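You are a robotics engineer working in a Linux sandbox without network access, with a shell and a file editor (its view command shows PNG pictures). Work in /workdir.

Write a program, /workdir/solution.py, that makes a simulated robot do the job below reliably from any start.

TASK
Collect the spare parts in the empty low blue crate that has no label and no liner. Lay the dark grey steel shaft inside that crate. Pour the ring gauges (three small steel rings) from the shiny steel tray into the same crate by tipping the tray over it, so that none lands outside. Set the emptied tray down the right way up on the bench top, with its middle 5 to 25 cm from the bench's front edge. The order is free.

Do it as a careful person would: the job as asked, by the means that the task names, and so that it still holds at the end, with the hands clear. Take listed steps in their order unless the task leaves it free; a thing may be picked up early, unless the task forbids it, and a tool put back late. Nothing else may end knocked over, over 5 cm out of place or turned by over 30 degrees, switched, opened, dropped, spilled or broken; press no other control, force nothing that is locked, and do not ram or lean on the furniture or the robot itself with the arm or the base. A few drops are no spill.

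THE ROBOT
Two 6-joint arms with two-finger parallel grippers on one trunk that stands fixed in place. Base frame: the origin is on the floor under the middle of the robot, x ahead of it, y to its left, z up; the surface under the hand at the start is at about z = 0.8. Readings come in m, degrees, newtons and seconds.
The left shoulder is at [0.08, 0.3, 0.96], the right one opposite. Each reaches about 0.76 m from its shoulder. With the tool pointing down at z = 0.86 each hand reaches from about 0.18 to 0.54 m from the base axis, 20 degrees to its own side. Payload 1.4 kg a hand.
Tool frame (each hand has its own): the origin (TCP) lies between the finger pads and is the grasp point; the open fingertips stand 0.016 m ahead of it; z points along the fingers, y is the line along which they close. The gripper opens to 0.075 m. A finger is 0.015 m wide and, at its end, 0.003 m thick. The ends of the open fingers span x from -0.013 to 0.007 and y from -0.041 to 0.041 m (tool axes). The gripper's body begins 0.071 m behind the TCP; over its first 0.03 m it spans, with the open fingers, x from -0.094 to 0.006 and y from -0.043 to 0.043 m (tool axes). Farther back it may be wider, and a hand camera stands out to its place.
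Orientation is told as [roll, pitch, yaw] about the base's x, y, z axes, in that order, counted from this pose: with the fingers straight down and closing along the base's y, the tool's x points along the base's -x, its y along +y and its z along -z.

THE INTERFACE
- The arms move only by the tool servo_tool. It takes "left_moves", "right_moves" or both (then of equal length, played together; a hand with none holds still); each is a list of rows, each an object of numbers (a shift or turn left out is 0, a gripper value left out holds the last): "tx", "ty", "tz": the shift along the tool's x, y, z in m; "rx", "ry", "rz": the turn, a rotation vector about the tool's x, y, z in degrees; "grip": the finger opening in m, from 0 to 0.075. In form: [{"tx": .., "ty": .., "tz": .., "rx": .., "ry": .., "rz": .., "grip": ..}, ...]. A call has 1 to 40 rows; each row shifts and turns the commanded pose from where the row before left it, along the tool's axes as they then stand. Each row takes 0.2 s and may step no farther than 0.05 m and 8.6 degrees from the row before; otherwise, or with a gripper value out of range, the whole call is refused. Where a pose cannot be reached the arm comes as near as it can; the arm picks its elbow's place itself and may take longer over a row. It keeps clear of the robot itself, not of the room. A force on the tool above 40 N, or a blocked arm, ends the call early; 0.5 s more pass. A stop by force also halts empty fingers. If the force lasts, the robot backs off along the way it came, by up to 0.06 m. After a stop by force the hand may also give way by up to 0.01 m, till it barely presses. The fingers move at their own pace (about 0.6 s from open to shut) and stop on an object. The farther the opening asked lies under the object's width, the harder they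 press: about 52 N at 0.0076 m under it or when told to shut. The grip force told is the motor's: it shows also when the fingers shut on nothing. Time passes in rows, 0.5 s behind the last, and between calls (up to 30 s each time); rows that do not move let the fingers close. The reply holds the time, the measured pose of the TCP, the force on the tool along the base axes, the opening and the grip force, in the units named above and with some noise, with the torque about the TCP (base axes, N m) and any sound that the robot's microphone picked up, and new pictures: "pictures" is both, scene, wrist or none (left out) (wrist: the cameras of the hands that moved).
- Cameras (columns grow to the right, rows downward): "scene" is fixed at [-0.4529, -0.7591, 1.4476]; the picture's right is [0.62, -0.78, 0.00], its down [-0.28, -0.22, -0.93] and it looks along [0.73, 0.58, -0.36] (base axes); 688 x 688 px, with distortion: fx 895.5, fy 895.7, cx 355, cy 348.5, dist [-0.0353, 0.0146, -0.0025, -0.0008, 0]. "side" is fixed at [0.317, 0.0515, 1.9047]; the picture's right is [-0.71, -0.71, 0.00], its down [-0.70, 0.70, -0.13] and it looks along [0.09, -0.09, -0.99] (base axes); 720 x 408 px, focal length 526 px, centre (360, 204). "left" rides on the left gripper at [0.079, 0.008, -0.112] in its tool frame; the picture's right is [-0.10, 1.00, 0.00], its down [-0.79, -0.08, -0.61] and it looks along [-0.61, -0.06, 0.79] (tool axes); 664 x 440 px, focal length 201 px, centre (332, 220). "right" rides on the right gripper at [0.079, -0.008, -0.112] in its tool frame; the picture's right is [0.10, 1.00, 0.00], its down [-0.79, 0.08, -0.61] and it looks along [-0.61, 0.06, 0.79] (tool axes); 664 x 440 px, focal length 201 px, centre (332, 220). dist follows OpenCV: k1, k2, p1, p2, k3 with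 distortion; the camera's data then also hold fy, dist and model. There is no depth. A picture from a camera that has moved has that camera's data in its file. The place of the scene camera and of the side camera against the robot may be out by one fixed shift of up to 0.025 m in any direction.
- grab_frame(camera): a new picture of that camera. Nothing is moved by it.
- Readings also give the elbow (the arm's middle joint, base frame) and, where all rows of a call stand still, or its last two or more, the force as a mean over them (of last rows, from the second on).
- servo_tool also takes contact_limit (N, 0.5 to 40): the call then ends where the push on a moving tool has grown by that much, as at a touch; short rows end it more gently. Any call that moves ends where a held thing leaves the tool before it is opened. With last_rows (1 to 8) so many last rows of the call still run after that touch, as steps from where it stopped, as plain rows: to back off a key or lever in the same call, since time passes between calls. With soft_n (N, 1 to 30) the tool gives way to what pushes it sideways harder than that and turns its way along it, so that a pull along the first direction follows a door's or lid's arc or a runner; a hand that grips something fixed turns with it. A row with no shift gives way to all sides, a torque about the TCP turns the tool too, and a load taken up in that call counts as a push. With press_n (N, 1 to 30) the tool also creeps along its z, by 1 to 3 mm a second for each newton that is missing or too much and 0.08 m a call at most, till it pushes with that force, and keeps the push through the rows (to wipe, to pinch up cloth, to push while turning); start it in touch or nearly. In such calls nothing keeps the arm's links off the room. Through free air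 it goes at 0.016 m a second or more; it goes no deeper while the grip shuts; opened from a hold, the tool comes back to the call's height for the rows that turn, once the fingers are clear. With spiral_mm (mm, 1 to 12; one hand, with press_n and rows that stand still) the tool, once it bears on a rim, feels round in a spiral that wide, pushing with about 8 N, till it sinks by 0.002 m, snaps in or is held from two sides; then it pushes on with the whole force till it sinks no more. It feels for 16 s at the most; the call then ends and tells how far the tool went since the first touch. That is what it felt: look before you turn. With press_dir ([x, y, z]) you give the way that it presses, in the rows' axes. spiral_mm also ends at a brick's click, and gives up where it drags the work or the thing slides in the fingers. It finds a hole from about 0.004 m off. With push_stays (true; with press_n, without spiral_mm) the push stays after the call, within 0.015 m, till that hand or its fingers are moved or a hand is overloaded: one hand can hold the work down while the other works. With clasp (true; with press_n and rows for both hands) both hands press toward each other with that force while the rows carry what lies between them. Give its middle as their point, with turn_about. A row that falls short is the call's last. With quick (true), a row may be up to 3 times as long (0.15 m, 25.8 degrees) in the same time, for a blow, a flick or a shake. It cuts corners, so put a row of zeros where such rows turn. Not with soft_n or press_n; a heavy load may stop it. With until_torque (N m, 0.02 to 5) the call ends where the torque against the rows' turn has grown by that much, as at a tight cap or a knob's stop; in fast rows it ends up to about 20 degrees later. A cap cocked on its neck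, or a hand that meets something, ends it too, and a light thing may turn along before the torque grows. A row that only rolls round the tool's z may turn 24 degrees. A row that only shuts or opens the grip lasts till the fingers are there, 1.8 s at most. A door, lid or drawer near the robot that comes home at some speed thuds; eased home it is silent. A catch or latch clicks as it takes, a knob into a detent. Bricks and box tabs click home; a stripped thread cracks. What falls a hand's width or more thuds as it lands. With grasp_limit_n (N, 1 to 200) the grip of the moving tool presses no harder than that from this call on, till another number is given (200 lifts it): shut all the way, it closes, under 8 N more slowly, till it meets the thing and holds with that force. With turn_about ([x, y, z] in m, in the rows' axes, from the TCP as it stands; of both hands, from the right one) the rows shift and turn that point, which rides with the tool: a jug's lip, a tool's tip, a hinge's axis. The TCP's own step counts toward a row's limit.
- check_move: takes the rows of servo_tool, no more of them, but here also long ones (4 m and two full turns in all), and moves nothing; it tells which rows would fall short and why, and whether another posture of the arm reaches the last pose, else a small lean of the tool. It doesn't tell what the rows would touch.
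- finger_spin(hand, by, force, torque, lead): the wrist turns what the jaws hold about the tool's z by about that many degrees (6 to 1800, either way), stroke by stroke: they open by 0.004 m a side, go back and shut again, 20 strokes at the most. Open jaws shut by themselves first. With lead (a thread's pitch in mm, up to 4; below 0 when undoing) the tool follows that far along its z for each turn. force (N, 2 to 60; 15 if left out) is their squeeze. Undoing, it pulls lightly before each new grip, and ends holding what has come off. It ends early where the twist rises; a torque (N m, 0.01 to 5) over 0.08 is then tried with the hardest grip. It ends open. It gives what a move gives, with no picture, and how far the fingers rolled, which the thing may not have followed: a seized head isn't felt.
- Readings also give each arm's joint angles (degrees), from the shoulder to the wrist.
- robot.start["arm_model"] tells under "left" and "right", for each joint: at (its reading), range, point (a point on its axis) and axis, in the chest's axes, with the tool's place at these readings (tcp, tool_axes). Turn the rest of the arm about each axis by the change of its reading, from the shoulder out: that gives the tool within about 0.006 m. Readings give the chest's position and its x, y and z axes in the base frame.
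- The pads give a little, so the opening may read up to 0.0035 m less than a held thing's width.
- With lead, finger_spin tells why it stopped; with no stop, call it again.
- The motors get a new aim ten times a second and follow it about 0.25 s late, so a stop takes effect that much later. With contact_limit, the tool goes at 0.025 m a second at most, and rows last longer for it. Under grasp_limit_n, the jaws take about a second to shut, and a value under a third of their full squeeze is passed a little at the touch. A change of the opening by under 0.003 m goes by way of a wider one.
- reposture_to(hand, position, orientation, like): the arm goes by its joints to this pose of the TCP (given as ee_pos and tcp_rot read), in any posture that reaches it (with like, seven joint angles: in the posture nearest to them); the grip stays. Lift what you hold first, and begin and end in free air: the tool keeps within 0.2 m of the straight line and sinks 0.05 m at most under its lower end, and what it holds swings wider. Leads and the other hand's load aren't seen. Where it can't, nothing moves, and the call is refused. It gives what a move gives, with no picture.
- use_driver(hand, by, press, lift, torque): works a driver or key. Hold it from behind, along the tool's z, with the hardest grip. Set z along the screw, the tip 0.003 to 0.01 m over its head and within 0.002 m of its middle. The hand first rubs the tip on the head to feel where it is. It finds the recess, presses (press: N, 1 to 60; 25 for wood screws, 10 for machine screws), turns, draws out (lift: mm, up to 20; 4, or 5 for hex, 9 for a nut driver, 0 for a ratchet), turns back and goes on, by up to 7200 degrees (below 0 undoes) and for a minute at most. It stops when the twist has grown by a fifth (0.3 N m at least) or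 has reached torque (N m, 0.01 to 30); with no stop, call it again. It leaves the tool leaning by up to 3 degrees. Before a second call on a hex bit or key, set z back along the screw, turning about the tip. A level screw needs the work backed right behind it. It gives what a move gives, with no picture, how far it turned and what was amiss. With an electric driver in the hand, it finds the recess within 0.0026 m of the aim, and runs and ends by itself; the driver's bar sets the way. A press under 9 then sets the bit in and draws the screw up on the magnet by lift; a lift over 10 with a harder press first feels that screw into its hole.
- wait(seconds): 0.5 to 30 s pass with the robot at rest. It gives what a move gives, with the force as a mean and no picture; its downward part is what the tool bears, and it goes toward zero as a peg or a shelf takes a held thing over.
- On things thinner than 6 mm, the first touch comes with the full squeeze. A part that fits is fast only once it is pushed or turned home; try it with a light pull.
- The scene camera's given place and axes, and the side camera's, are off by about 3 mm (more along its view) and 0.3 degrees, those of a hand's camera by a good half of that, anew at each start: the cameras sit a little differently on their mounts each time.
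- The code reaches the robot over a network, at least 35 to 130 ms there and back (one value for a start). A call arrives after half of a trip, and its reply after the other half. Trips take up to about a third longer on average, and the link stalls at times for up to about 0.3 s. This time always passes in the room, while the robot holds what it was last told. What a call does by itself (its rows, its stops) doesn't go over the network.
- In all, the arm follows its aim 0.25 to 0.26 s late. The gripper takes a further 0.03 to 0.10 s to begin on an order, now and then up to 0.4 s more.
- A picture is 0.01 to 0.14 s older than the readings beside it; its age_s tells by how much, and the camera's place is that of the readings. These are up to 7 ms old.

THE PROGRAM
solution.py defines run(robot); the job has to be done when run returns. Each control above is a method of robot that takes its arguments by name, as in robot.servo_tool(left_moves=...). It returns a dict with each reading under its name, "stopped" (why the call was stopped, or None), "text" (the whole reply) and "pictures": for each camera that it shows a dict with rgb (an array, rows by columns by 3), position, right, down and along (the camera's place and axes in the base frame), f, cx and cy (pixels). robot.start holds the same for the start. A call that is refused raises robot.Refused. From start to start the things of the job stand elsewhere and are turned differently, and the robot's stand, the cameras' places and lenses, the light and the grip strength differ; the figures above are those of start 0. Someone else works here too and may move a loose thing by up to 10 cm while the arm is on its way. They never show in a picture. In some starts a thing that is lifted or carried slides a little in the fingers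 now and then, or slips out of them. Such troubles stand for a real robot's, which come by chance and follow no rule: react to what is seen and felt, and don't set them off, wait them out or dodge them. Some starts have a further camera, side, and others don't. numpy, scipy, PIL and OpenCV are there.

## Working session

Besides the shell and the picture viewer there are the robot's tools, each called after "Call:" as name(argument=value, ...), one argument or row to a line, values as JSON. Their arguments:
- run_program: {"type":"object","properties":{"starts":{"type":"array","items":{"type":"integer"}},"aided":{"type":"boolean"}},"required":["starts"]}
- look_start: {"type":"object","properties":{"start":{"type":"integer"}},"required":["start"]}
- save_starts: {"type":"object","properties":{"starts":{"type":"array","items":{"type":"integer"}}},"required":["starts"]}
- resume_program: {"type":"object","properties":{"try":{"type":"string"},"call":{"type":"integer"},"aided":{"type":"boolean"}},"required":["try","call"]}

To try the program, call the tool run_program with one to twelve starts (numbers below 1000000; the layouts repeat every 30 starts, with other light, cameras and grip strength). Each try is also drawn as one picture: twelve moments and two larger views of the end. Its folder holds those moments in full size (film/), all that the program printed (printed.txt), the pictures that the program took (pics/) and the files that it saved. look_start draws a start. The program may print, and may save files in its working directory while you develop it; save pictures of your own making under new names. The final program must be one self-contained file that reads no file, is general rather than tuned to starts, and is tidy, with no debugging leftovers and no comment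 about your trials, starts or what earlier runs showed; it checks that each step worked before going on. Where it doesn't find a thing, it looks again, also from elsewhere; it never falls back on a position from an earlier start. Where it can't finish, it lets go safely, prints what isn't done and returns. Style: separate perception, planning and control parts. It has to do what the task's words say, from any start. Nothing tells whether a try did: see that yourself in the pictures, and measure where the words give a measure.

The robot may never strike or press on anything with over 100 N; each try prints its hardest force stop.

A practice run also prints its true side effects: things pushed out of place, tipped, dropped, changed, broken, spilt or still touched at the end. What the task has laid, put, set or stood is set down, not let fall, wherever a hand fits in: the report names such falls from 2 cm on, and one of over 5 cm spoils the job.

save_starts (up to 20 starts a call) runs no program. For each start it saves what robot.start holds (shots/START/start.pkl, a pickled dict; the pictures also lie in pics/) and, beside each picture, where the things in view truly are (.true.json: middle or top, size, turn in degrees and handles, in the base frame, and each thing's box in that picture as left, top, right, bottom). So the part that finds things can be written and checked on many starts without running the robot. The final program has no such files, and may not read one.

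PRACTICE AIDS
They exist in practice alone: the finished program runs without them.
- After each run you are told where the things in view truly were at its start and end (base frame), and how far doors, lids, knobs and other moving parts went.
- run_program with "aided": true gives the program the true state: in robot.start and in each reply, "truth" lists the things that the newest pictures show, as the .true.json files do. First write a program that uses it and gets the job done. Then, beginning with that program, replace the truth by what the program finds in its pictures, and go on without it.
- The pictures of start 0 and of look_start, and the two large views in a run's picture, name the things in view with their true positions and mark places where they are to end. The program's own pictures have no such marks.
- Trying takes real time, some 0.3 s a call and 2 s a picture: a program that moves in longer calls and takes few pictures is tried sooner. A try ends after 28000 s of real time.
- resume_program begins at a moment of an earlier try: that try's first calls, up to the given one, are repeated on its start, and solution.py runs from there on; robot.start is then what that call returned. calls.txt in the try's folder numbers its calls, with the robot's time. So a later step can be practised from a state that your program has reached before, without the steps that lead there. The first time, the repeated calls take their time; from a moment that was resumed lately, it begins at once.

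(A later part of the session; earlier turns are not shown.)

Call:
run_program(
  starts=[310,311,312,313,314,315,316,317,318,319,321,323],
  aided=false,
)

```text
start 310: the program ran to its end; ended at 144 s after 82 calls; force stops 0; side effects: none; picture: runs/031_start310/film.png
truly, at the start (base frame, m): dark steel shaft middle [0.487, 0.386, 0.805], turned 134.0 degrees; empty low crate top [0.475, 0.0, 0.814], turned 0.0 degrees; steel wash tray middle [0.47, -0.32, 0.822], turned 0.0 degrees; empty low crate middle [0.475, 0.0, 0.837], turned 0.0 degrees; 12 mm GO ring gauge middle [0.378, -0.32, 0.809], turned -90.0 degrees; 6 mm GO ring gauge middle [0.47, -0.32, 0.809], turned -90.0 degrees; 5 mm GO ring gauge middle [0.424, -0.32, 0.809], turned -90.0 degrees; front of the inspection bench top [0.465, -0.55, 0.8], turned -90.0 degrees; 8 mm GO ring gauge middle [0.635, -0.285, 0.805], turned -103.0 degrees; 10 mm GO ring gauge middle [0.635, -0.205, 0.805], turned -78.0 degrees; dial needle middle [0.664, -0.48, 0.931], turned to -0.1 degrees (shut 0.0, open 576.0); dial plunger middle [0.675, -0.48, 0.874], slid to -0.0 (shut 0.0, open 0.008); dial arm middle [0.688, -0.484, 0.925], turned to -0.0 degrees (shut 0.0, open 100.0); lid of the gauge case middle [0.779, -0.25, 0.824], turned to -0.0 degrees (shut 0.0, open 105.0); wooden gauge case middle [0.78, -0.25, 0.81], turned -90.0 degrees; steel shaft middle [0.751, -0.056, 0.805], turned -180.0 degrees
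truly, at the end (base frame, m): dark steel shaft middle [0.415, 0.03, 0.819], turned 90.0 degrees; empty low crate top [0.475, 0.0, 0.814], turned 0.0 degrees; steel wash tray middle [0.455, -0.433, 0.822], turned -74.0 degrees; empty low crate middle [0.475, 0.0, 0.837], turned 0.0 degrees; 12 mm GO ring gauge middle [0.438, -0.025, 0.824], turned -55.0 degrees; 6 mm GO ring gauge middle [0.468, -0.016, 0.819], turned 13.0 degrees; 5 mm GO ring gauge middle [0.36, -0.02, 0.819], turned 172.0 degrees; front of the inspection bench top [0.465, -0.55, 0.8], turned -90.0 degrees; 10 mm GO ring gauge middle [0.635, -0.205, 0.805], turned -78.0 degrees; 8 mm GO ring gauge middle [0.635, -0.285, 0.805], turned -103.0 degrees; left bench drawer middle [0.493, 0.18, 0.652], slid to 0.0 (shut 0.0, open 0.34)
truly, parts that move: dial needle turns from 0 (shut) to 576 (open) degrees: -0.1 at the start, -0.1 to -0.1 on the way, -0.1 at the end; dial plunger slides from 0 (shut) to 8 (open) mm: -0 at the start, -0 to -0 on the way, -0 at the end; dial arm turns from 0 (shut) to 100 (open) degrees: -0 at the start, -0 to -0 on the way, -0 at the end; lid of the gauge case turns from 0 (shut) to 105 (open) degrees: -0 at the start, -0 to -0 on the way, -0 at the end; left bench drawer slides from 0 (shut) to 340 (open) mm: 0 at the start, 0 to 0 on the way, 0 at the end; sliding jaw of the caliper slides from 0 (shut) to 130 (open) mm: 20 at the start, 20 to 20 on the way, 20 at the end
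The job is done.

start 311: the program ran to its end; ended at 146 s after 80 calls; force stops 0; side effects: none; picture: runs/031_start311/film.png
truly, at the start (base frame, m): dark steel shaft middle [0.509, 0.344, 0.805], turned 133.0 degrees; empty low crate top [0.525, 0.0, 0.814], turned 0.0 degrees; steel wash tray middle [0.52, -0.32, 0.822], turned 0.0 degrees; empty low crate middle [0.525, 0.0, 0.837], turned 0.0 degrees; 12 mm GO ring gauge middle [0.428, -0.32, 0.809], turned -90.0 degrees; 6 mm GO ring gauge middle [0.52, -0.32, 0.809], turned -90.0 degrees; 5 mm GO ring gauge middle [0.474, -0.32, 0.809], turned -90.0 degrees; front of the inspection bench top [0.515, -0.55, 0.8], turned -90.0 degrees; 8 mm GO ring gauge middle [0.685, -0.285, 0.805], turned -103.0 degrees; 10 mm GO ring gauge middle [0.685, -0.205, 0.805], turned -78.0 degrees; dial plunger middle [0.725, -0.48, 0.874], slid to -0.0 (shut 0.0, open 0.008); dial arm middle [0.738, -0.484, 0.925], turned to -0.0 degrees (shut 0.0, open 100.0); lid of the gauge case middle [0.829, -0.25, 0.824], turned to -0.0 degrees (shut 0.0, open 105.0); wooden gauge case middle [0.83, -0.25, 0.81], turned -90.0 degrees
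truly, at the end (base frame, m): dark steel shaft middle [0.461, 0.011, 0.819], turned 92.0 degrees; empty low crate top [0.525, 0.0, 0.814], turned 0.0 degrees; steel wash tray middle [0.499, -0.422, 0.822], turned -76.0 degrees; empty low crate middle [0.525, 0.0, 0.837], turned 0.0 degrees; 12 mm GO ring gauge middle [0.493, 0.016, 0.819], turned -75.0 degrees; 6 mm GO ring gauge middle [0.477, 0.05, 0.824], turned -7.0 degrees; 5 mm GO ring gauge middle [0.494, 0.111, 0.819], turned -11.0 degrees; front of the inspection bench top [0.515, -0.55, 0.8], turned -90.0 degrees; 10 mm GO ring gauge middle [0.685, -0.205, 0.805], turned -78.0 degrees; 8 mm GO ring gauge middle [0.686, -0.285, 0.805], turned -103.0 degrees
truly, parts that move: dial plunger slides from 0 (shut) to 8 (open) mm: -0 at the start, -0 to -0 on the way, -0 at the end; dial arm turns from 0 (shut) to 100 (open) degrees: -0 at the start, -0 to -0 on the way, -0 at the end; lid of the gauge case turns from 0 (shut) to 105 (open) degrees: -0 at the start, -0 to -0 on the way, -0 at the end; left bench drawer slides from 0 (shut) to 340 (open) mm: 0 at the start, 0 to 0 on the way, 0 at the end; dial needle turns from 0 (shut) to 576 (open) degrees: -0.1 at the start, -0.1 to -0.1 on the way, -0.1 at the end; sliding jaw of the caliper slides from 0 (shut) to 130 (open) mm: 20 at the start, 20 to 20 on the way, 20 at the end
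The job is done.

start 312: the program ran to its end; ended at 146 s after 78 calls; force stops 0; side effects: none; picture: runs/031_start312/film.png
truly, at the start (base frame, m): dark steel shaft middle [0.49, 0.345, 0.805], turned -101.0 degrees; empty low crate top [0.475, 0.0, 0.814], turned 0.0 degrees; steel wash tray middle [0.47, -0.32, 0.822], turned 0.0 degrees; empty low crate middle [0.475, 0.0, 0.837], turned 0.0 degrees; 12 mm GO ring gauge middle [0.378, -0.32, 0.809], turned -90.0 degrees; 6 mm GO ring gauge middle [0.47, -0.32, 0.809], turned -90.0 degrees; 5 mm GO ring gauge middle [0.424, -0.32, 0.809], turned -90.0 degrees; front of the inspection bench top [0.465, -0.55, 0.8], turned -90.0 degrees; 8 mm GO ring gauge middle [0.635, -0.285, 0.805], turned -103.0 degrees; 10 mm GO ring gauge middle [0.635, -0.205, 0.805], turned -78.0 degrees; dial needle middle [0.664, -0.48, 0.931], turned to -0.1 degrees (shut 0.0, open 576.0); dial plunger middle [0.675, -0.48, 0.874], slid to -0.0 (shut 0.0, open 0.008); dial arm middle [0.688, -0.484, 0.925], turned to -0.0 degrees (shut 0.0, open 100.0); lid of the gauge case middle [0.779, -0.25, 0.824], turned to -0.0 degrees (shut 0.0, open 105.0); wooden gauge case middle [0.78, -0.25, 0.81], turned -90.0 degrees; steel shaft middle [0.751, -0.056, 0.805], turned -180.0 degrees
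truly, at the end (base frame, m): dark steel shaft middle [0.404, 0.009, 0.819], turned -89.0 degrees; empty low crate top [0.475, 0.0, 0.814], turned 0.0 degrees; steel wash tray middle [0.448, -0.431, 0.822], turned -76.0 degrees; empty low crate middle [0.475, 0.0, 0.837], turned 0.0 degrees; 12 mm GO ring gauge middle [0.449, 0.024, 0.819], turned -82.0 degrees; 6 mm GO ring gauge middle [0.427, 0.039, 0.825], turned 111.0 degrees; 5 mm GO ring gauge middle [0.482, 0.004, 0.819], turned -77.0 degrees; front of the inspection bench top [0.465, -0.55, 0.8], turned -90.0 degrees; 10 mm GO ring gauge middle [0.635, -0.205, 0.805], turned -78.0 degrees; 8 mm GO ring gauge middle [0.636, -0.285, 0.805], turned -103.0 degrees; left bench drawer middle [0.493, 0.18, 0.652], slid to 0.0 (shut 0.0, open 0.34)
truly, parts that move: dial needle turns from 0 (shut) to 576 (open) degrees: -0.1 at the start, -0.1 to -0.1 on the way, -0.1 at the end; dial plunger slides from 0 (shut) to 8 (open) mm: -0 at the start, -0 to -0 on the way, -0 at the end; dial arm turns from 0 (shut) to 100 (open) degrees: -0 at the start, -0 to -0 on the way, -0 at the end; lid of the gauge case turns from 0 (shut) to 105 (open) degrees: -0 at the start, -0 to -0 on the way, -0 at the end; left bench drawer slides from 0 (shut) to 340 (open) mm: 0 at the start, 0 to 0 on the way, 0 at the end; sliding jaw of the caliper slides from 0 (shut) to 130 (open) mm: 20 at the start, 20 to 20 on the way, 20 at the end
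The job is done.

start 313: the program ran to its end; ended at 139 s after 79 calls; force stops 0; side effects: none; picture: runs/031_start313/film.png
truly, at the start (base frame, m): dark steel shaft middle [0.351, 0.292, 0.805], turned -101.0 degrees; empty low crate top [0.425, -0.05, 0.814], turned 0.0 degrees; steel wash tray middle [0.42, -0.37, 0.822], turned 0.0 degrees; empty low crate middle [0.425, -0.05, 0.837], turned 0.0 degrees; 12 mm GO ring gauge middle [0.328, -0.37, 0.809], turned -90.0 degrees; 6 mm GO ring gauge middle [0.42, -0.37, 0.809], turned -90.0 degrees; 5 mm GO ring gauge middle [0.374, -0.37, 0.809], turned -90.0 degrees; front of the inspection bench top [0.415, -0.6, 0.8], turned -90.0 degrees; 8 mm GO ring gauge middle [0.585, -0.335, 0.805], turned -103.0 degrees; 10 mm GO ring gauge middle [0.585, -0.255, 0.805], turned -78.0 degrees; steel shaft middle [0.625, 0.252, 0.819], turned -90.0 degrees; steel shaft middle [0.636, 0.25, 0.819], turned -90.0 degrees; steel shaft middle [0.646, 0.248, 0.819], turned -90.0 degrees; steel shaft middle [0.656, 0.251, 0.819], turned -90.0 degrees; steel shaft middle [0.666, 0.251, 0.819], turned -90.0 degrees; steel shaft middle [0.676, 0.251, 0.819], turned -90.0 degrees
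truly, at the end (base frame, m): dark steel shaft middle [0.366, -0.025, 0.819], turned 90.0 degrees; empty low crate top [0.425, -0.05, 0.814], turned 0.0 degrees; steel wash tray middle [0.401, -0.481, 0.822], turned -76.0 degrees; empty low crate middle [0.425, -0.05, 0.837], turned 0.0 degrees; 12 mm GO ring gauge middle [0.409, -0.067, 0.819], turned -48.0 degrees; 6 mm GO ring gauge middle [0.431, -0.111, 0.819], turned -169.0 degrees; 5 mm GO ring gauge middle [0.413, -0.031, 0.819], turned -138.0 degrees; front of the inspection bench top [0.415, -0.6, 0.8], turned -90.0 degrees; 10 mm GO ring gauge middle [0.585, -0.255, 0.805], turned -78.0 degrees; 8 mm GO ring gauge middle [0.586, -0.335, 0.805], turned -103.0 degrees; steel shaft middle [0.625, 0.252, 0.819], turned -90.0 degrees; steel shaft middle [0.636, 0.25, 0.819], turned -90.0 degrees; steel shaft middle [0.646, 0.248, 0.819], turned -90.0 degrees; steel shaft middle [0.656, 0.251, 0.819], turned -90.0 degrees; steel shaft middle [0.666, 0.251, 0.819], turned -90.0 degrees; left bench drawer middle [0.443, 0.13, 0.652], slid to 0.0 (shut 0.0, open 0.34)
truly, parts that move: dial needle turns from 0 (shut) to 576 (open) degrees: -0.1 at the start, -0.1 to -0.1 on the way, -0.1 at the end; dial plunger slides from 0 (shut) to 8 (open) mm: -0 at the start, -0 to -0 on the way, -0 at the end; dial arm turns from 0 (shut) to 100 (open) degrees: -0 at the start, -0 to -0 on the way, -0 at the end; lid of the gauge case turns from 0 (shut) to 105 (open) degrees: -0 at the start, -0 to -0 on the way, -0 at the end; left bench drawer slides from 0 (shut) to 340 (open) mm: 0 at the start, 0 to 0 on the way, 0 at the end
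The job is done.

start 314: the program ran to its end; ended at 135 s after 78 calls; force stops 0; side effects: none; picture: runs/031_start314/film.png
truly, at the start (base frame, m): dark steel shaft middle [0.418, 0.187, 0.805], turned -4.0 degrees; empty low crate top [0.475, -0.05, 0.814], turned 0.0 degrees; steel wash tray middle [0.47, -0.37, 0.822], turned 0.0 degrees; empty low crate middle [0.475, -0.05, 0.837], turned 0.0 degrees; 12 mm GO ring gauge middle [0.378, -0.37, 0.809], turned -90.0 degrees; 6 mm GO ring gauge middle [0.47, -0.37, 0.809], turned -90.0 degrees; 5 mm GO ring gauge middle [0.424, -0.37, 0.809], turned -90.0 degrees; front of the inspection bench top [0.465, -0.6, 0.8], turned -90.0 degrees; 8 mm GO ring gauge middle [0.635, -0.335, 0.805], turned -103.0 degrees; 10 mm GO ring gauge middle [0.635, -0.255, 0.805], turned -78.0 degrees; steel shaft middle [0.655, 0.252, 0.819], turned -90.0 degrees; steel shaft middle [0.665, 0.25, 0.819], turned -90.0 degrees; steel shaft middle [0.675, 0.252, 0.819], turned -90.0 degrees; steel shaft middle [0.686, 0.25, 0.819], turned -90.0 degrees; left bench drawer middle [0.493, 0.13, 0.652], slid to 0.0 (shut 0.0, open 0.34); steel shaft middle [0.696, 0.248, 0.819], turned -90.0 degrees
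truly, at the end (base frame, m): dark steel shaft middle [0.431, -0.026, 0.819], turned -92.0 degrees; empty low crate top [0.475, -0.05, 0.814], turned 0.0 degrees; steel wash tray middle [0.455, -0.48, 0.822], turned -75.0 degrees; empty low crate middle [0.475, -0.05, 0.837], turned 0.0 degrees; 12 mm GO ring gauge middle [0.457, -0.068, 0.819], turned -55.0 degrees; 6 mm GO ring gauge middle [0.578, -0.094, 0.819], turned -21.0 degrees; 5 mm GO ring gauge middle [0.444, -0.028, 0.825], turned -24.0 degrees; front of the inspection bench top [0.465, -0.6, 0.8], turned -90.0 degrees; 10 mm GO ring gauge middle [0.635, -0.255, 0.805], turned -78.0 degrees; steel shaft middle [0.655, 0.252, 0.819], turned -90.0 degrees; steel shaft middle [0.665, 0.25, 0.819], turned -90.0 degrees; 8 mm GO ring gauge middle [0.635, -0.335, 0.805], turned -103.0 degrees; steel shaft middle [0.675, 0.252, 0.819], turned -90.0 degrees; steel shaft middle [0.686, 0.25, 0.819], turned -90.0 degrees; left bench drawer middle [0.493, 0.13, 0.652], slid to 0.0 (shut 0.0, open 0.34); steel shaft middle [0.696, 0.248, 0.819], turned -90.0 degrees
truly, parts that move: left bench drawer slides from 0 (shut) to 340 (open) mm: 0 at the start, 0 to 0 on the way, 0 at the end; dial needle turns from 0 (shut) to 576 (open) degrees: -0.1 at the start, -0.1 to -0.1 on the way, -0.1 at the end; dial plunger slides from 0 (shut) to 8 (open) mm: -0 at the start, -0 to -0 on the way, -0 at the end; dial arm turns from 0 (shut) to 100 (open) degrees: -0 at the start, -0 to -0 on the way, -0 at the end; lid of the gauge case turns from 0 (shut) to 105 (open) degrees: -0 at the start, -0 to -0 on the way, -0 at the end
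The job is done.

start 315: the program ran to its end; ended at 146 s after 81 calls; force stops 0; side effects: none; picture: runs/031_start315/film.png
truly, at the start (base frame, m): dark steel shaft middle [0.485, 0.284, 0.805], turned 51.0 degrees; empty low crate top [0.475, -0.05, 0.814], turned 0.0 degrees; steel wash tray middle [0.47, -0.37, 0.822], turned 0.0 degrees; empty low crate middle [0.475, -0.05, 0.837], turned 0.0 degrees; 12 mm GO ring gauge middle [0.378, -0.37, 0.809], turned -90.0 degrees; 6 mm GO ring gauge middle [0.47, -0.37, 0.809], turned -90.0 degrees; 5 mm GO ring gauge middle [0.424, -0.37, 0.809], turned -90.0 degrees; front of the inspection bench top [0.465, -0.6, 0.8], turned -90.0 degrees; 8 mm GO ring gauge middle [0.635, -0.335, 0.805], turned -103.0 degrees; 10 mm GO ring gauge middle [0.635, -0.255, 0.805], turned -78.0 degrees; left bench drawer middle [0.493, 0.13, 0.652], slid to 0.0 (shut 0.0, open 0.34); steel shaft middle [0.706, 0.251, 0.819], turned -90.0 degrees; steel shaft middle [0.716, 0.251, 0.819], turned -90.0 degrees; steel shaft middle [0.726, 0.251, 0.819], turned -90.0 degrees; steel shaft middle [0.737, 0.249, 0.819], turned -90.0 degrees; dial needle middle [0.664, -0.53, 0.931], turned to -0.1 degrees (shut 0.0, open 576.0)
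truly, at the end (base frame, m): dark steel shaft middle [0.422, -0.003, 0.819], turned -90.0 degrees; empty low crate top [0.475, -0.05, 0.814], turned 0.0 degrees; steel wash tray middle [0.447, -0.479, 0.822], turned -75.0 degrees; empty low crate middle [0.475, -0.05, 0.837], turned 0.0 degrees; 12 mm GO ring gauge middle [0.459, -0.062, 0.819], turned -54.0 degrees; 6 mm GO ring gauge middle [0.405, -0.052, 0.824], turned -76.0 degrees; 5 mm GO ring gauge middle [0.45, -0.027, 0.819], turned -55.0 degrees; front of the inspection bench top [0.465, -0.6, 0.8], turned -90.0 degrees; 10 mm GO ring gauge middle [0.635, -0.255, 0.805], turned -78.0 degrees; 8 mm GO ring gauge middle [0.636, -0.335, 0.805], turned -103.0 degrees; left bench drawer middle [0.493, 0.13, 0.652], slid to 0.0 (shut 0.0, open 0.34)
truly, parts that move: left bench drawer slides from 0 (shut) to 340 (open) mm: 0 at the start, 0 to 0 on the way, 0 at the end; dial needle turns from 0 (shut) to 576 (open) degrees: -0.1 at the start, -0.1 to -0.1 on the way, -0.1 at the end; dial arm turns from 0 (shut) to 100 (open) degrees: -0 at the start, -0 to -0 on the way, -0 at the end; dial plunger slides from 0 (shut) to 8 (open) mm: -0 at the start, -0 to -0 on the way, -0 at the end; lid of the gauge case turns from 0 (shut) to 105 (open) degrees: -0 at the start, -0 to -0 on the way, -0 at the end; sliding jaw of the caliper slides from 0 (shut) to 130 (open) mm: 20 at the start, 20 to 20 on the way, 20 at the end
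The job is done.

start 316: the program ran to its end; ended at 132 s after 76 calls; force stops 0; side effects: none; picture: runs/031_start316/film.png
truly, at the start (base frame, m): dark steel shaft middle [0.441, 0.306, 0.805], turned 169.0 degrees; empty low crate top [0.475, 0.0, 0.814], turned 0.0 degrees; steel wash tray middle [0.47, -0.32, 0.822], turned 0.0 degrees; empty low crate middle [0.475, 0.0, 0.837], turned 0.0 degrees; 12 mm GO ring gauge middle [0.378, -0.32, 0.809], turned -90.0 degrees; 6 mm GO ring gauge middle [0.47, -0.32, 0.809], turned -90.0 degrees; 5 mm GO ring gauge middle [0.424, -0.32, 0.809], turned -90.0 degrees; front of the inspection bench top [0.465, -0.55, 0.8], turned -90.0 degrees; 8 mm GO ring gauge middle [0.635, -0.285, 0.805], turned -103.0 degrees; 10 mm GO ring gauge middle [0.635, -0.205, 0.805], turned -78.0 degrees; dial needle middle [0.664, -0.48, 0.931], turned to -0.1 degrees (shut 0.0, open 576.0); dial arm middle [0.688, -0.484, 0.925], turned to -0.0 degrees (shut 0.0, open 100.0); lid of the gauge case middle [0.779, -0.25, 0.824], turned to -0.0 degrees (shut 0.0, open 105.0); wooden gauge case middle [0.78, -0.25, 0.81], turned -90.0 degrees; steel shaft middle [0.751, -0.056, 0.805], turned -180.0 degrees
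truly, at the end (base frame, m): dark steel shaft middle [0.423, -0.004, 0.819], turned 90.0 degrees; empty low crate top [0.475, 0.0, 0.814], turned 0.0 degrees; steel wash tray middle [0.45, -0.446, 0.822], turned -75.0 degrees; empty low crate middle [0.475, 0.0, 0.837], turned 0.0 degrees; 12 mm GO ring gauge middle [0.449, -0.057, 0.819], turned 29.0 degrees; 6 mm GO ring gauge middle [0.484, -0.088, 0.819], turned -179.0 degrees; 5 mm GO ring gauge middle [0.403, -0.003, 0.819], turned 41.0 degrees; front of the inspection bench top [0.465, -0.55, 0.8], turned -90.0 degrees; 10 mm GO ring gauge middle [0.635, -0.205, 0.805], turned -78.0 degrees; 8 mm GO ring gauge middle [0.636, -0.285, 0.805], turned -103.0 degrees; left bench drawer middle [0.493, 0.18, 0.652], slid to 0.0 (shut 0.0, open 0.34)
truly, parts that move: dial needle turns from 0 (shut) to 576 (open) degrees: -0.1 at the start, -0.1 to -0.1 on the way, -0.1 at the end; dial arm turns from 0 (shut) to 100 (open) degrees: -0 at the start, -0 to -0 on the way, -0 at the end; lid of the gauge case turns from 0 (shut) to 105 (open) degrees: -0 at the start, -0 to -0 on the way, -0 at the end; left bench drawer slides from 0 (shut) to 340 (open) mm: 0 at the start, 0 to 0 on the way, 0 at the end; dial plunger slides from 0 (shut) to 8 (open) mm: -0 at the start, -0 to -0 on the way, -0 at the end; sliding jaw of the caliper slides from 0 (shut) to 130 (open) mm: 20 at the start, 20 to 20 on the way, 20 at the end
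The job is done.

start 317: the program ran to its end; ended at 147 s after 80 calls; force stops 0; side effects: none; picture: runs/031_start317/film.png
truly, at the start (base frame, m): dark steel shaft middle [0.404, 0.307, 0.805], turned 105.0 degrees; empty low crate top [0.475, -0.05, 0.814], turned 0.0 degrees; steel wash tray middle [0.47, -0.37, 0.822], turned 0.0 degrees; empty low crate middle [0.475, -0.05, 0.837], turned 0.0 degrees; 12 mm GO ring gauge middle [0.378, -0.37, 0.809], turned -90.0 degrees; 6 mm GO ring gauge middle [0.47, -0.37, 0.809], turned -90.0 degrees; 5 mm GO ring gauge middle [0.424, -0.37, 0.809], turned -90.0 degrees; front of the inspection bench top [0.465, -0.6, 0.8], turned -90.0 degrees; 8 mm GO ring gauge middle [0.635, -0.335, 0.805], turned -103.0 degrees; 10 mm GO ring gauge middle [0.635, -0.255, 0.805], turned -78.0 degrees; left bench drawer middle [0.493, 0.13, 0.652], slid to 0.0 (shut 0.0, open 0.34); steel shaft middle [0.706, 0.251, 0.819], turned -90.0 degrees; steel shaft middle [0.716, 0.251, 0.819], turned -90.0 degrees; steel shaft middle [0.726, 0.251, 0.819], turned -90.0 degrees; steel shaft middle [0.737, 0.249, 0.819], turned -90.0 degrees; dial needle middle [0.664, -0.53, 0.931], turned to -0.1 degrees (shut 0.0, open 576.0)
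truly, at the end (base frame, m): dark steel shaft middle [0.43, -0.02, 0.819], turned 90.0 degrees; empty low crate top [0.475, -0.05, 0.814], turned 0.0 degrees; steel wash tray middle [0.458, -0.467, 0.822], turned -75.0 degrees; empty low crate middle [0.475, -0.05, 0.837], turned 0.0 degrees; 12 mm GO ring gauge middle [0.474, -0.019, 0.819], turned -82.0 degrees; 6 mm GO ring gauge middle [0.457, 0.012, 0.819], turned -70.0 degrees; 5 mm GO ring gauge middle [0.419, 0.057, 0.825], turned -22.0 degrees; front of the inspection bench top [0.465, -0.6, 0.8], turned -90.0 degrees; 10 mm GO ring gauge middle [0.635, -0.255, 0.805], turned -78.0 degrees; 8 mm GO ring gauge middle [0.635, -0.335, 0.805], turned -103.0 degrees; left bench drawer middle [0.493, 0.13, 0.652], slid to 0.0 (shut 0.0, open 0.34)
truly, parts that move: left bench drawer slides from 0 (shut) to 340 (open) mm: 0 at the start, 0 to 0 on the way, 0 at the end; dial needle turns from 0 (shut) to 576 (open) degrees: -0.1 at the start, -0.1 to -0.1 on the way, -0.1 at the end; dial arm turns from 0 (shut) to 100 (open) degrees: -0 at the start, -0 to -0 on the way, -0 at the end; lid of the gauge case turns from 0 (shut) to 105 (open) degrees: -0 at the start, -0 to -0 on the way, -0 at the end; dial plunger slides from 0 (shut) to 8 (open) mm: -0 at the start, -0 to -0 on the way, -0 at the end; sliding jaw of the caliper slides from 0 (shut) to 130 (open) mm: 20 at the start, 20 to 20 on the way, 20 at the end
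The job is done.

start 318: the program ran to its end; ended at 141 s after 80 calls; force stops 0; side effects: none; picture: runs/031_start318/film.png
truly, at the start (base frame, m): dark steel shaft middle [0.425, 0.393, 0.805], turned -24.0 degrees; empty low crate top [0.425, 0.05, 0.814], turned 0.0 degrees; steel wash tray middle [0.42, -0.27, 0.822], turned 0.0 degrees; empty low crate middle [0.425, 0.05, 0.837], turned 0.0 degrees; 12 mm GO ring gauge middle [0.328, -0.27, 0.809], turned -90.0 degrees; 6 mm GO ring gauge middle [0.42, -0.27, 0.809], turned -90.0 degrees; 5 mm GO ring gauge middle [0.374, -0.27, 0.809], turned -90.0 degrees; front of the inspection bench top [0.415, -0.5, 0.8], turned -90.0 degrees; 8 mm GO ring gauge middle [0.585, -0.235, 0.805], turned -103.0 degrees; 10 mm GO ring gauge middle [0.585, -0.155, 0.805], turned -78.0 degrees; left bench drawer middle [0.443, 0.23, 0.652], slid to 0.0 (shut 0.0, open 0.34); dial needle middle [0.614, -0.43, 0.931], turned to -0.1 degrees (shut 0.0, open 576.0); dial arm middle [0.638, -0.434, 0.925], turned to -0.0 degrees (shut 0.0, open 100.0); lid of the gauge case middle [0.729, -0.2, 0.824], turned to -0.0 degrees (shut 0.0, open 105.0); wooden gauge case middle [0.73, -0.2, 0.81], turned -90.0 degrees; crate of unchecked shafts middle [0.78, 0.35, 0.907], turned -90.0 degrees
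truly, at the end (base frame, m): dark steel shaft middle [0.345, 0.057, 0.819], turned -78.0 degrees; empty low crate top [0.425, 0.05, 0.814], turned 0.0 degrees; steel wash tray middle [0.411, -0.375, 0.822], turned -76.0 degrees; empty low crate middle [0.425, 0.05, 0.837], turned 0.0 degrees; 12 mm GO ring gauge middle [0.397, 0.067, 0.819], turned -59.0 degrees; 6 mm GO ring gauge middle [0.444, 0.12, 0.819], turned -114.0 degrees; 5 mm GO ring gauge middle [0.413, 0.118, 0.83], turned 15.0 degrees; front of the inspection bench top [0.415, -0.5, 0.8], turned -90.0 degrees; 8 mm GO ring gauge middle [0.585, -0.235, 0.805], turned -103.0 degrees; 10 mm GO ring gauge middle [0.585, -0.155, 0.805], turned -78.0 degrees; dial arm middle [0.638, -0.434, 0.925], turned to -0.0 degrees (shut 0.0, open 100.0); left bench drawer middle [0.443, 0.23, 0.652], slid to 0.0 (shut 0.0, open 0.34)
truly, parts that move: left bench drawer slides from 0 (shut) to 340 (open) mm: 0 at the start, 0 to 0 on the way, 0 at the end; dial needle turns from 0 (shut) to 576 (open) degrees: -0.1 at the start, -0.1 to -0.1 on the way, -0.1 at the end; dial arm turns from 0 (shut) to 100 (open) degrees: -0 at the start, -0 to -0 on the way, -0 at the end; lid of the gauge case turns from 0 (shut) to 105 (open) degrees: -0 at the start, -0 to -0 on the way, -0 at the end; dial plunger slides from 0 (shut) to 8 (open) mm: -0 at the start, -0 to -0 on the way, -0 at the end; sliding jaw of the caliper slides from 0 (shut) to 130 (open) mm: 20 at the start, 20 to 20 on the way, 20 at the end
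The job is done.

start 319: the program ran to its end; ended at 179 s after 102 calls; force stops 0; side effects: none; picture: runs/031_start319/film.png
truly, at the start (base frame, m): dark steel shaft middle [0.476, 0.39, 0.805], turned 114.0 degrees; empty low crate top [0.475, 0.0, 0.814], turned 0.0 degrees; steel wash tray middle [0.47, -0.32, 0.822], turned 0.0 degrees; empty low crate middle [0.475, 0.0, 0.837], turned 0.0 degrees; 12 mm GO ring gauge middle [0.378, -0.32, 0.809], turned -90.0 degrees; 6 mm GO ring gauge middle [0.47, -0.32, 0.809], turned -90.0 degrees; 5 mm GO ring gauge middle [0.424, -0.32, 0.809], turned -90.0 degrees; front of the inspection bench top [0.465, -0.55, 0.8], turned -90.0 degrees; 8 mm GO ring gauge middle [0.635, -0.285, 0.805], turned -103.0 degrees; 10 mm GO ring gauge middle [0.635, -0.205, 0.805], turned -78.0 degrees; left bench drawer middle [0.493, 0.18, 0.652], slid to 0.0 (shut 0.0, open 0.34); dial needle middle [0.664, -0.48, 0.931], turned to -0.1 degrees (shut 0.0, open 576.0); dial plunger middle [0.675, -0.48, 0.874], slid to -0.0 (shut 0.0, open 0.008); steel shaft middle [0.737, 0.299, 0.819], turned -90.0 degrees; dial arm middle [0.688, -0.484, 0.925], turned to -0.0 degrees (shut 0.0, open 100.0); lid of the gauge case middle [0.779, -0.25, 0.824], turned to -0.0 degrees (shut 0.0, open 105.0)
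truly, at the end (base frame, m): dark steel shaft middle [0.387, 0.0, 0.819], turned -91.0 degrees; empty low crate top [0.475, 0.0, 0.814], turned 0.0 degrees; steel wash tray middle [0.46, -0.438, 0.822], turned -75.0 degrees; empty low crate middle [0.475, 0.0, 0.837], turned 0.0 degrees; 12 mm GO ring gauge middle [0.433, -0.047, 0.819], turned 159.0 degrees; 6 mm GO ring gauge middle [0.361, -0.087, 0.819], turned -35.0 degrees; 5 mm GO ring gauge middle [0.485, -0.014, 0.819], turned -49.0 degrees; front of the inspection bench top [0.465, -0.55, 0.8], turned -90.0 degrees; 10 mm GO ring gauge middle [0.635, -0.205, 0.805], turned -78.0 degrees; 8 mm GO ring gauge middle [0.635, -0.285, 0.805], turned -103.0 degrees; left bench drawer middle [0.493, 0.18, 0.652], slid to 0.0 (shut 0.0, open 0.34)
truly, parts that move: left bench drawer slides from 0 (shut) to 340 (open) mm: 0 at the start, 0 to 0 on the way, 0 at the end; dial needle turns from 0 (shut) to 576 (open) degrees: -0.1 at the start, -0.1 to -0.1 on the way, -0.1 at the end; dial plunger slides from 0 (shut) to 8 (open) mm: -0 at the start, -0 to -0 on the way, -0 at the end; dial arm turns from 0 (shut) to 100 (open) degrees: -0 at the start, -0 to -0 on the way, -0 at the end; lid of the gauge case turns from 0 (shut) to 105 (open) degrees: -0 at the start, -0 to -0 on the way, -0 at the end; sliding jaw of the caliper slides from 0 (shut) to 130 (open) mm: 20 at the start, 20 to 20 on the way, 20 at the end
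Setback: the right hand has lost what it held.
The job is done.

start 321: the program ran to its end; ended at 153 s after 86 calls; force stops 0; side effects: none; picture: runs/031_start321/film.png
truly, at the start (base frame, m): dark steel shaft middle [0.483, 0.339, 0.805], turned -76.0 degrees; empty low crate top [0.425, -0.05, 0.814], turned 0.0 degrees; steel wash tray middle [0.42, -0.37, 0.822], turned 0.0 degrees; empty low crate middle [0.425, -0.05, 0.837], turned 0.0 degrees; 12 mm GO ring gauge middle [0.328, -0.37, 0.809], turned -90.0 degrees; 6 mm GO ring gauge middle [0.42, -0.37, 0.809], turned -90.0 degrees; 5 mm GO ring gauge middle [0.374, -0.37, 0.809], turned -90.0 degrees; front of the inspection bench top [0.415, -0.6, 0.8], turned -90.0 degrees; 8 mm GO ring gauge middle [0.585, -0.335, 0.805], turned -103.0 degrees; 10 mm GO ring gauge middle [0.585, -0.255, 0.805], turned -78.0 degrees; dial needle middle [0.614, -0.53, 0.931], turned to -0.1 degrees (shut 0.0, open 576.0); dial plunger middle [0.625, -0.53, 0.874], slid to -0.0 (shut 0.0, open 0.008); dial arm middle [0.638, -0.534, 0.925], turned to -0.0 degrees (shut 0.0, open 100.0); lid of the gauge case middle [0.729, -0.3, 0.824], turned to -0.0 degrees (shut 0.0, open 105.0); wooden gauge case middle [0.73, -0.3, 0.81], turned -90.0 degrees; steel shaft middle [0.701, -0.106, 0.805], turned -180.0 degrees
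truly, at the end (base frame, m): dark steel shaft middle [0.381, -0.053, 0.819], turned 90.0 degrees; empty low crate top [0.425, -0.05, 0.814], turned 0.0 degrees; steel wash tray middle [0.394, -0.495, 0.822], turned -74.0 degrees; empty low crate middle [0.425, -0.05, 0.837], turned 0.0 degrees; 12 mm GO ring gauge middle [0.369, -0.068, 0.825], turned -110.0 degrees; 6 mm GO ring gauge middle [0.344, -0.034, 0.819], turned 54.0 degrees; 5 mm GO ring gauge middle [0.411, -0.117, 0.819], turned 7.0 degrees; front of the inspection bench top [0.415, -0.6, 0.8], turned -90.0 degrees; 10 mm GO ring gauge middle [0.585, -0.255, 0.805], turned -78.0 degrees; 8 mm GO ring gauge middle [0.585, -0.335, 0.805], turned -103.0 degrees; left bench drawer middle [0.443, 0.13, 0.652], slid to 0.0 (shut 0.0, open 0.34); steel shaft middle [0.676, 0.251, 0.819], turned -90.0 degrees; steel shaft middle [0.687, 0.249, 0.819], turned -90.0 degrees
truly, parts that move: dial needle turns from 0 (shut) to 576 (open) degrees: -0.1 at the start, -0.1 to -0.1 on the way, -0.1 at the end; dial plunger slides from 0 (shut) to 8 (open) mm: -0 at the start, -0 to -0 on the way, -0 at the end; dial arm turns from 0 (shut) to 100 (open) degrees: -0 at the start, -0 to -0 on the way, -0 at the end; lid of the gauge case turns from 0 (shut) to 105 (open) degrees: -0 at the start, -0 to -0 on the way, -0 at the end; left bench drawer slides from 0 (shut) to 340 (open) mm: 0 at the start, 0 to 0 on the way, 0 at the end
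The job is done.

start 323: the program ran to its end; ended at 136 s after 79 calls; force stops 0; side effects: none; picture: runs/031_start323/film.png
truly, at the start (base frame, m): dark steel shaft middle [0.453, 0.371, 0.805], turned -21.0 degrees; empty low crate top [0.475, 0.0, 0.814], turned 0.0 degrees; steel wash tray middle [0.47, -0.32, 0.822], turned 0.0 degrees; empty low crate middle [0.475, 0.0, 0.837], turned 0.0 degrees; 12 mm GO ring gauge middle [0.378, -0.32, 0.809], turned -90.0 degrees; 6 mm GO ring gauge middle [0.47, -0.32, 0.809], turned -90.0 degrees; 5 mm GO ring gauge middle [0.424, -0.32, 0.809], turned -90.0 degrees; front of the inspection bench top [0.465, -0.55, 0.8], turned -90.0 degrees; 8 mm GO ring gauge middle [0.635, -0.285, 0.805], turned -103.0 degrees; steel shaft middle [0.655, 0.302, 0.819], turned -90.0 degrees; 10 mm GO ring gauge middle [0.635, -0.205, 0.805], turned -78.0 degrees; steel shaft middle [0.665, 0.3, 0.819], turned -90.0 degrees; left bench drawer middle [0.493, 0.18, 0.652], slid to 0.0 (shut 0.0, open 0.34); steel shaft middle [0.675, 0.302, 0.819], turned -90.0 degrees; steel shaft middle [0.686, 0.3, 0.819], turned -90.0 degrees; steel shaft middle [0.696, 0.298, 0.819], turned -90.0 degrees
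truly, at the end (base frame, m): dark steel shaft middle [0.378, 0.032, 0.819], turned -88.0 degrees; empty low crate top [0.475, 0.0, 0.814], turned 0.0 degrees; steel wash tray middle [0.453, -0.442, 0.822], turned -75.0 degrees; empty low crate middle [0.475, 0.0, 0.837], turned 0.0 degrees; 12 mm GO ring gauge middle [0.415, 0.02, 0.819], turned -74.0 degrees; 6 mm GO ring gauge middle [0.507, 0.079, 0.819], turned 37.0 degrees; 5 mm GO ring gauge middle [0.45, 0.031, 0.819], turned -117.0 degrees; front of the inspection bench top [0.465, -0.55, 0.8], turned -90.0 degrees; 10 mm GO ring gauge middle [0.635, -0.205, 0.805], turned -78.0 degrees; 8 mm GO ring gauge middle [0.636, -0.285, 0.805], turned -103.0 degrees; steel shaft middle [0.655, 0.302, 0.819], turned -90.0 degrees; steel shaft middle [0.665, 0.3, 0.819], turned -90.0 degrees; left bench drawer middle [0.493, 0.18, 0.652], slid to 0.0 (shut 0.0, open 0.34); steel shaft middle [0.675, 0.302, 0.819], turned -90.0 degrees; steel shaft middle [0.686, 0.3, 0.819], turned -90.0 degrees
truly, parts that move: left bench drawer slides from 0 (shut) to 340 (open) mm: 0 at the start, 0 to 0 on the way, 0 at the end; dial arm turns from 0 (shut) to 100 (open) degrees: -0 at the start, -0 to -0 on the way, -0 at the end; lid of the gauge case turns from 0 (shut) to 105 (open) degrees: -0 at the start, -0 to -0 on the way, -0 at the end; dial plunger slides from 0 (shut) to 8 (open) mm: -0 at the start, -0 to -0 on the way, -0 at the end
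The job is done.
```

View /workdir/runs/031_start319/film.png

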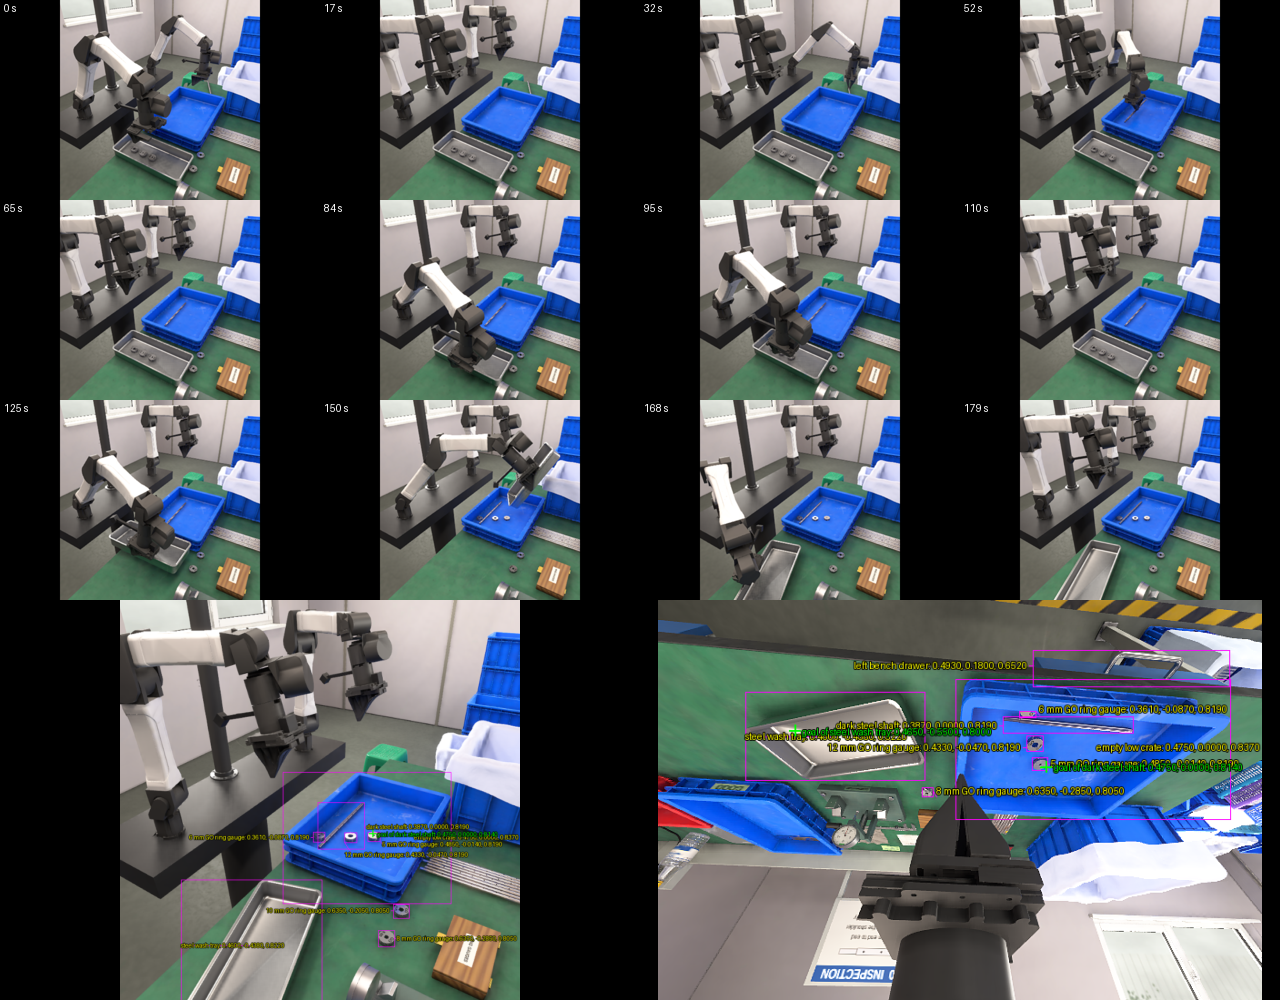

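```bash
cd /workdir; cat runs/031_start319/printed.txt; sed -n 36,60p runs/031_start319/calls.txt; ls runs/031_start319/pics | grep png | tr '\n' ' '; python3 - <<'EOF'
import numpy as np
# start: crate xy, shaft xy yaw, tray xy, rings
R={310:((.475,0),(.415,.03,90),(.455,-.433),[(.438,-.025),(.468,-.016),(.36,-.02)]),
311:((.525,0),(.461,.011,92),(.499,-.422),[(.493,.016),(.477,.05),(.494,.111)]),
312:((.475,0),(.404,.009,-89),(.448,-.431),[(.449,.024),(.427,.039),(.482,.004)]),
313:((.425,-.05),(.366,-.025,90),(.401,-.481),[(.409,-.067),(.431,-.111),(.413,-.031)]),
314:((.475,-.05),(.431,-.026,-92),(.455,-.48),[(.457,-.068),(.578,-.094),(.444,-.028)]),
315:((.475,-.05),(.422,-.003,-90),(.447,-.479),[(.459,-.062),(.405,-.052),(.45,-.027)]),
316:((.475,0),(.423,-.004,90),(.45,-.446),[(.449,-.057),(.484,-.088),(.403,-.003)]),
317:((.475,-.05),(.43,-.02,90),(.458,-.467),[(.474,-.019),(.457,.012),(.419,.057)]),
318:((.425,.05),(.345,.057,-78),(.411,-.375),[(.397,.067),(.444,.12),(.413,.118)]),
319:((.475,0),(.387,0,-91),(.46,-.438),[(.433,-.047),(.361,-.087),(.485,-.014)]),
321:((.425,-.05),(.381,-.053,90),(.394,-.495),[(.369,-.068),(.344,-.034),(.411,-.117)]),
323:((.475,0),(.378,.032,-88),(.453,-.442),[(.415,.02),(.507,.079),(.45,.031)])}
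h=np.array([.259,.372])/2
for k,(c,s,t,r) in R.items():
    d=.125*np.array([np.cos(np.radians(s[2])),np.sin(np.radians(s[2]))]); e=np.array([s[:2]+d,s[:2]-d])
    print(k,'shaft ends inside by %.3f'%(h-abs(e-c)).min(),'rings inside by %.3f'%(h-abs(np.array(r)-c)).min(),'tray from edge %.3f'%(t[0]-(c[0]-.157)))
EOF
md5sum solution.py runs/031_start319/solution.py
```

```text
Setback: the right hand has lost what it held.
The job is done.
36 65.1 s servo_tool
37 66.3 s servo_tool
38 67.0 s servo_tool
39 67.8 s servo_tool
40 75.3 s servo_tool
41 78.3 s servo_tool
42 79.1 s servo_tool
43 84.3 s servo_tool
44 85.5 s servo_tool
45 86.2 s servo_tool
46 87.8 s servo_tool
47 89.6 s servo_tool
48 91.0 s servo_tool
49 92.0 s wait
50 92.8 s reposture_to
51 93.6 s reposture_to
52 94.6 s wait
53 95.4 s reposture_to
54 96.5 s servo_tool
55 97.8 s servo_tool
56 100.3 s servo_tool
57 101.0 s servo_tool
58 101.8 s servo_tool
59 109.6 s servo_tool
60 112.6 s servo_tool
000_left.png 000_right.png 000_scene.png 000_side.png 006_left.png 007_right.png 011_left.png 031_right.png 047_left.png 048_right.png 052_right.png 070_left.png 072_right.png 076_right.png 087_right.png 095_right.png 096_left.png 102_right.png 111_right.png 124_left.png 125_right.png 310 shaft ends inside by 0.031 rings inside by 0.015 tray from edge 0.137
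311 shaft ends inside by 0.050 rings inside by 0.075 tray from edge 0.131
312 shaft ends inside by 0.052 rings inside by 0.082 tray from edge 0.130
313 shaft ends inside by 0.036 rings inside by 0.113 tray from edge 0.133
314 shaft ends inside by 0.037 rings inside by 0.027 tray from edge 0.137
315 shaft ends inside by 0.014 rings inside by 0.060 tray from edge 0.129
316 shaft ends inside by 0.057 rings inside by 0.058 tray from edge 0.132
317 shaft ends inside by 0.031 rings inside by 0.074 tray from edge 0.140
318 shaft ends inside by 0.024 rings inside by 0.102 tray from edge 0.143
319 shaft ends inside by 0.039 rings inside by 0.016 tray from edge 0.142
321 shaft ends inside by 0.058 rings inside by 0.048 tray from edge 0.126
323 shaft ends inside by 0.028 rings inside by 0.070 tray from edge 0.135
f2e90fba8d03f989c710ce86d001c9c3  solution.py
f2e90fba8d03f989c710ce86d001c9c3  runs/031_start319/solution.py
```

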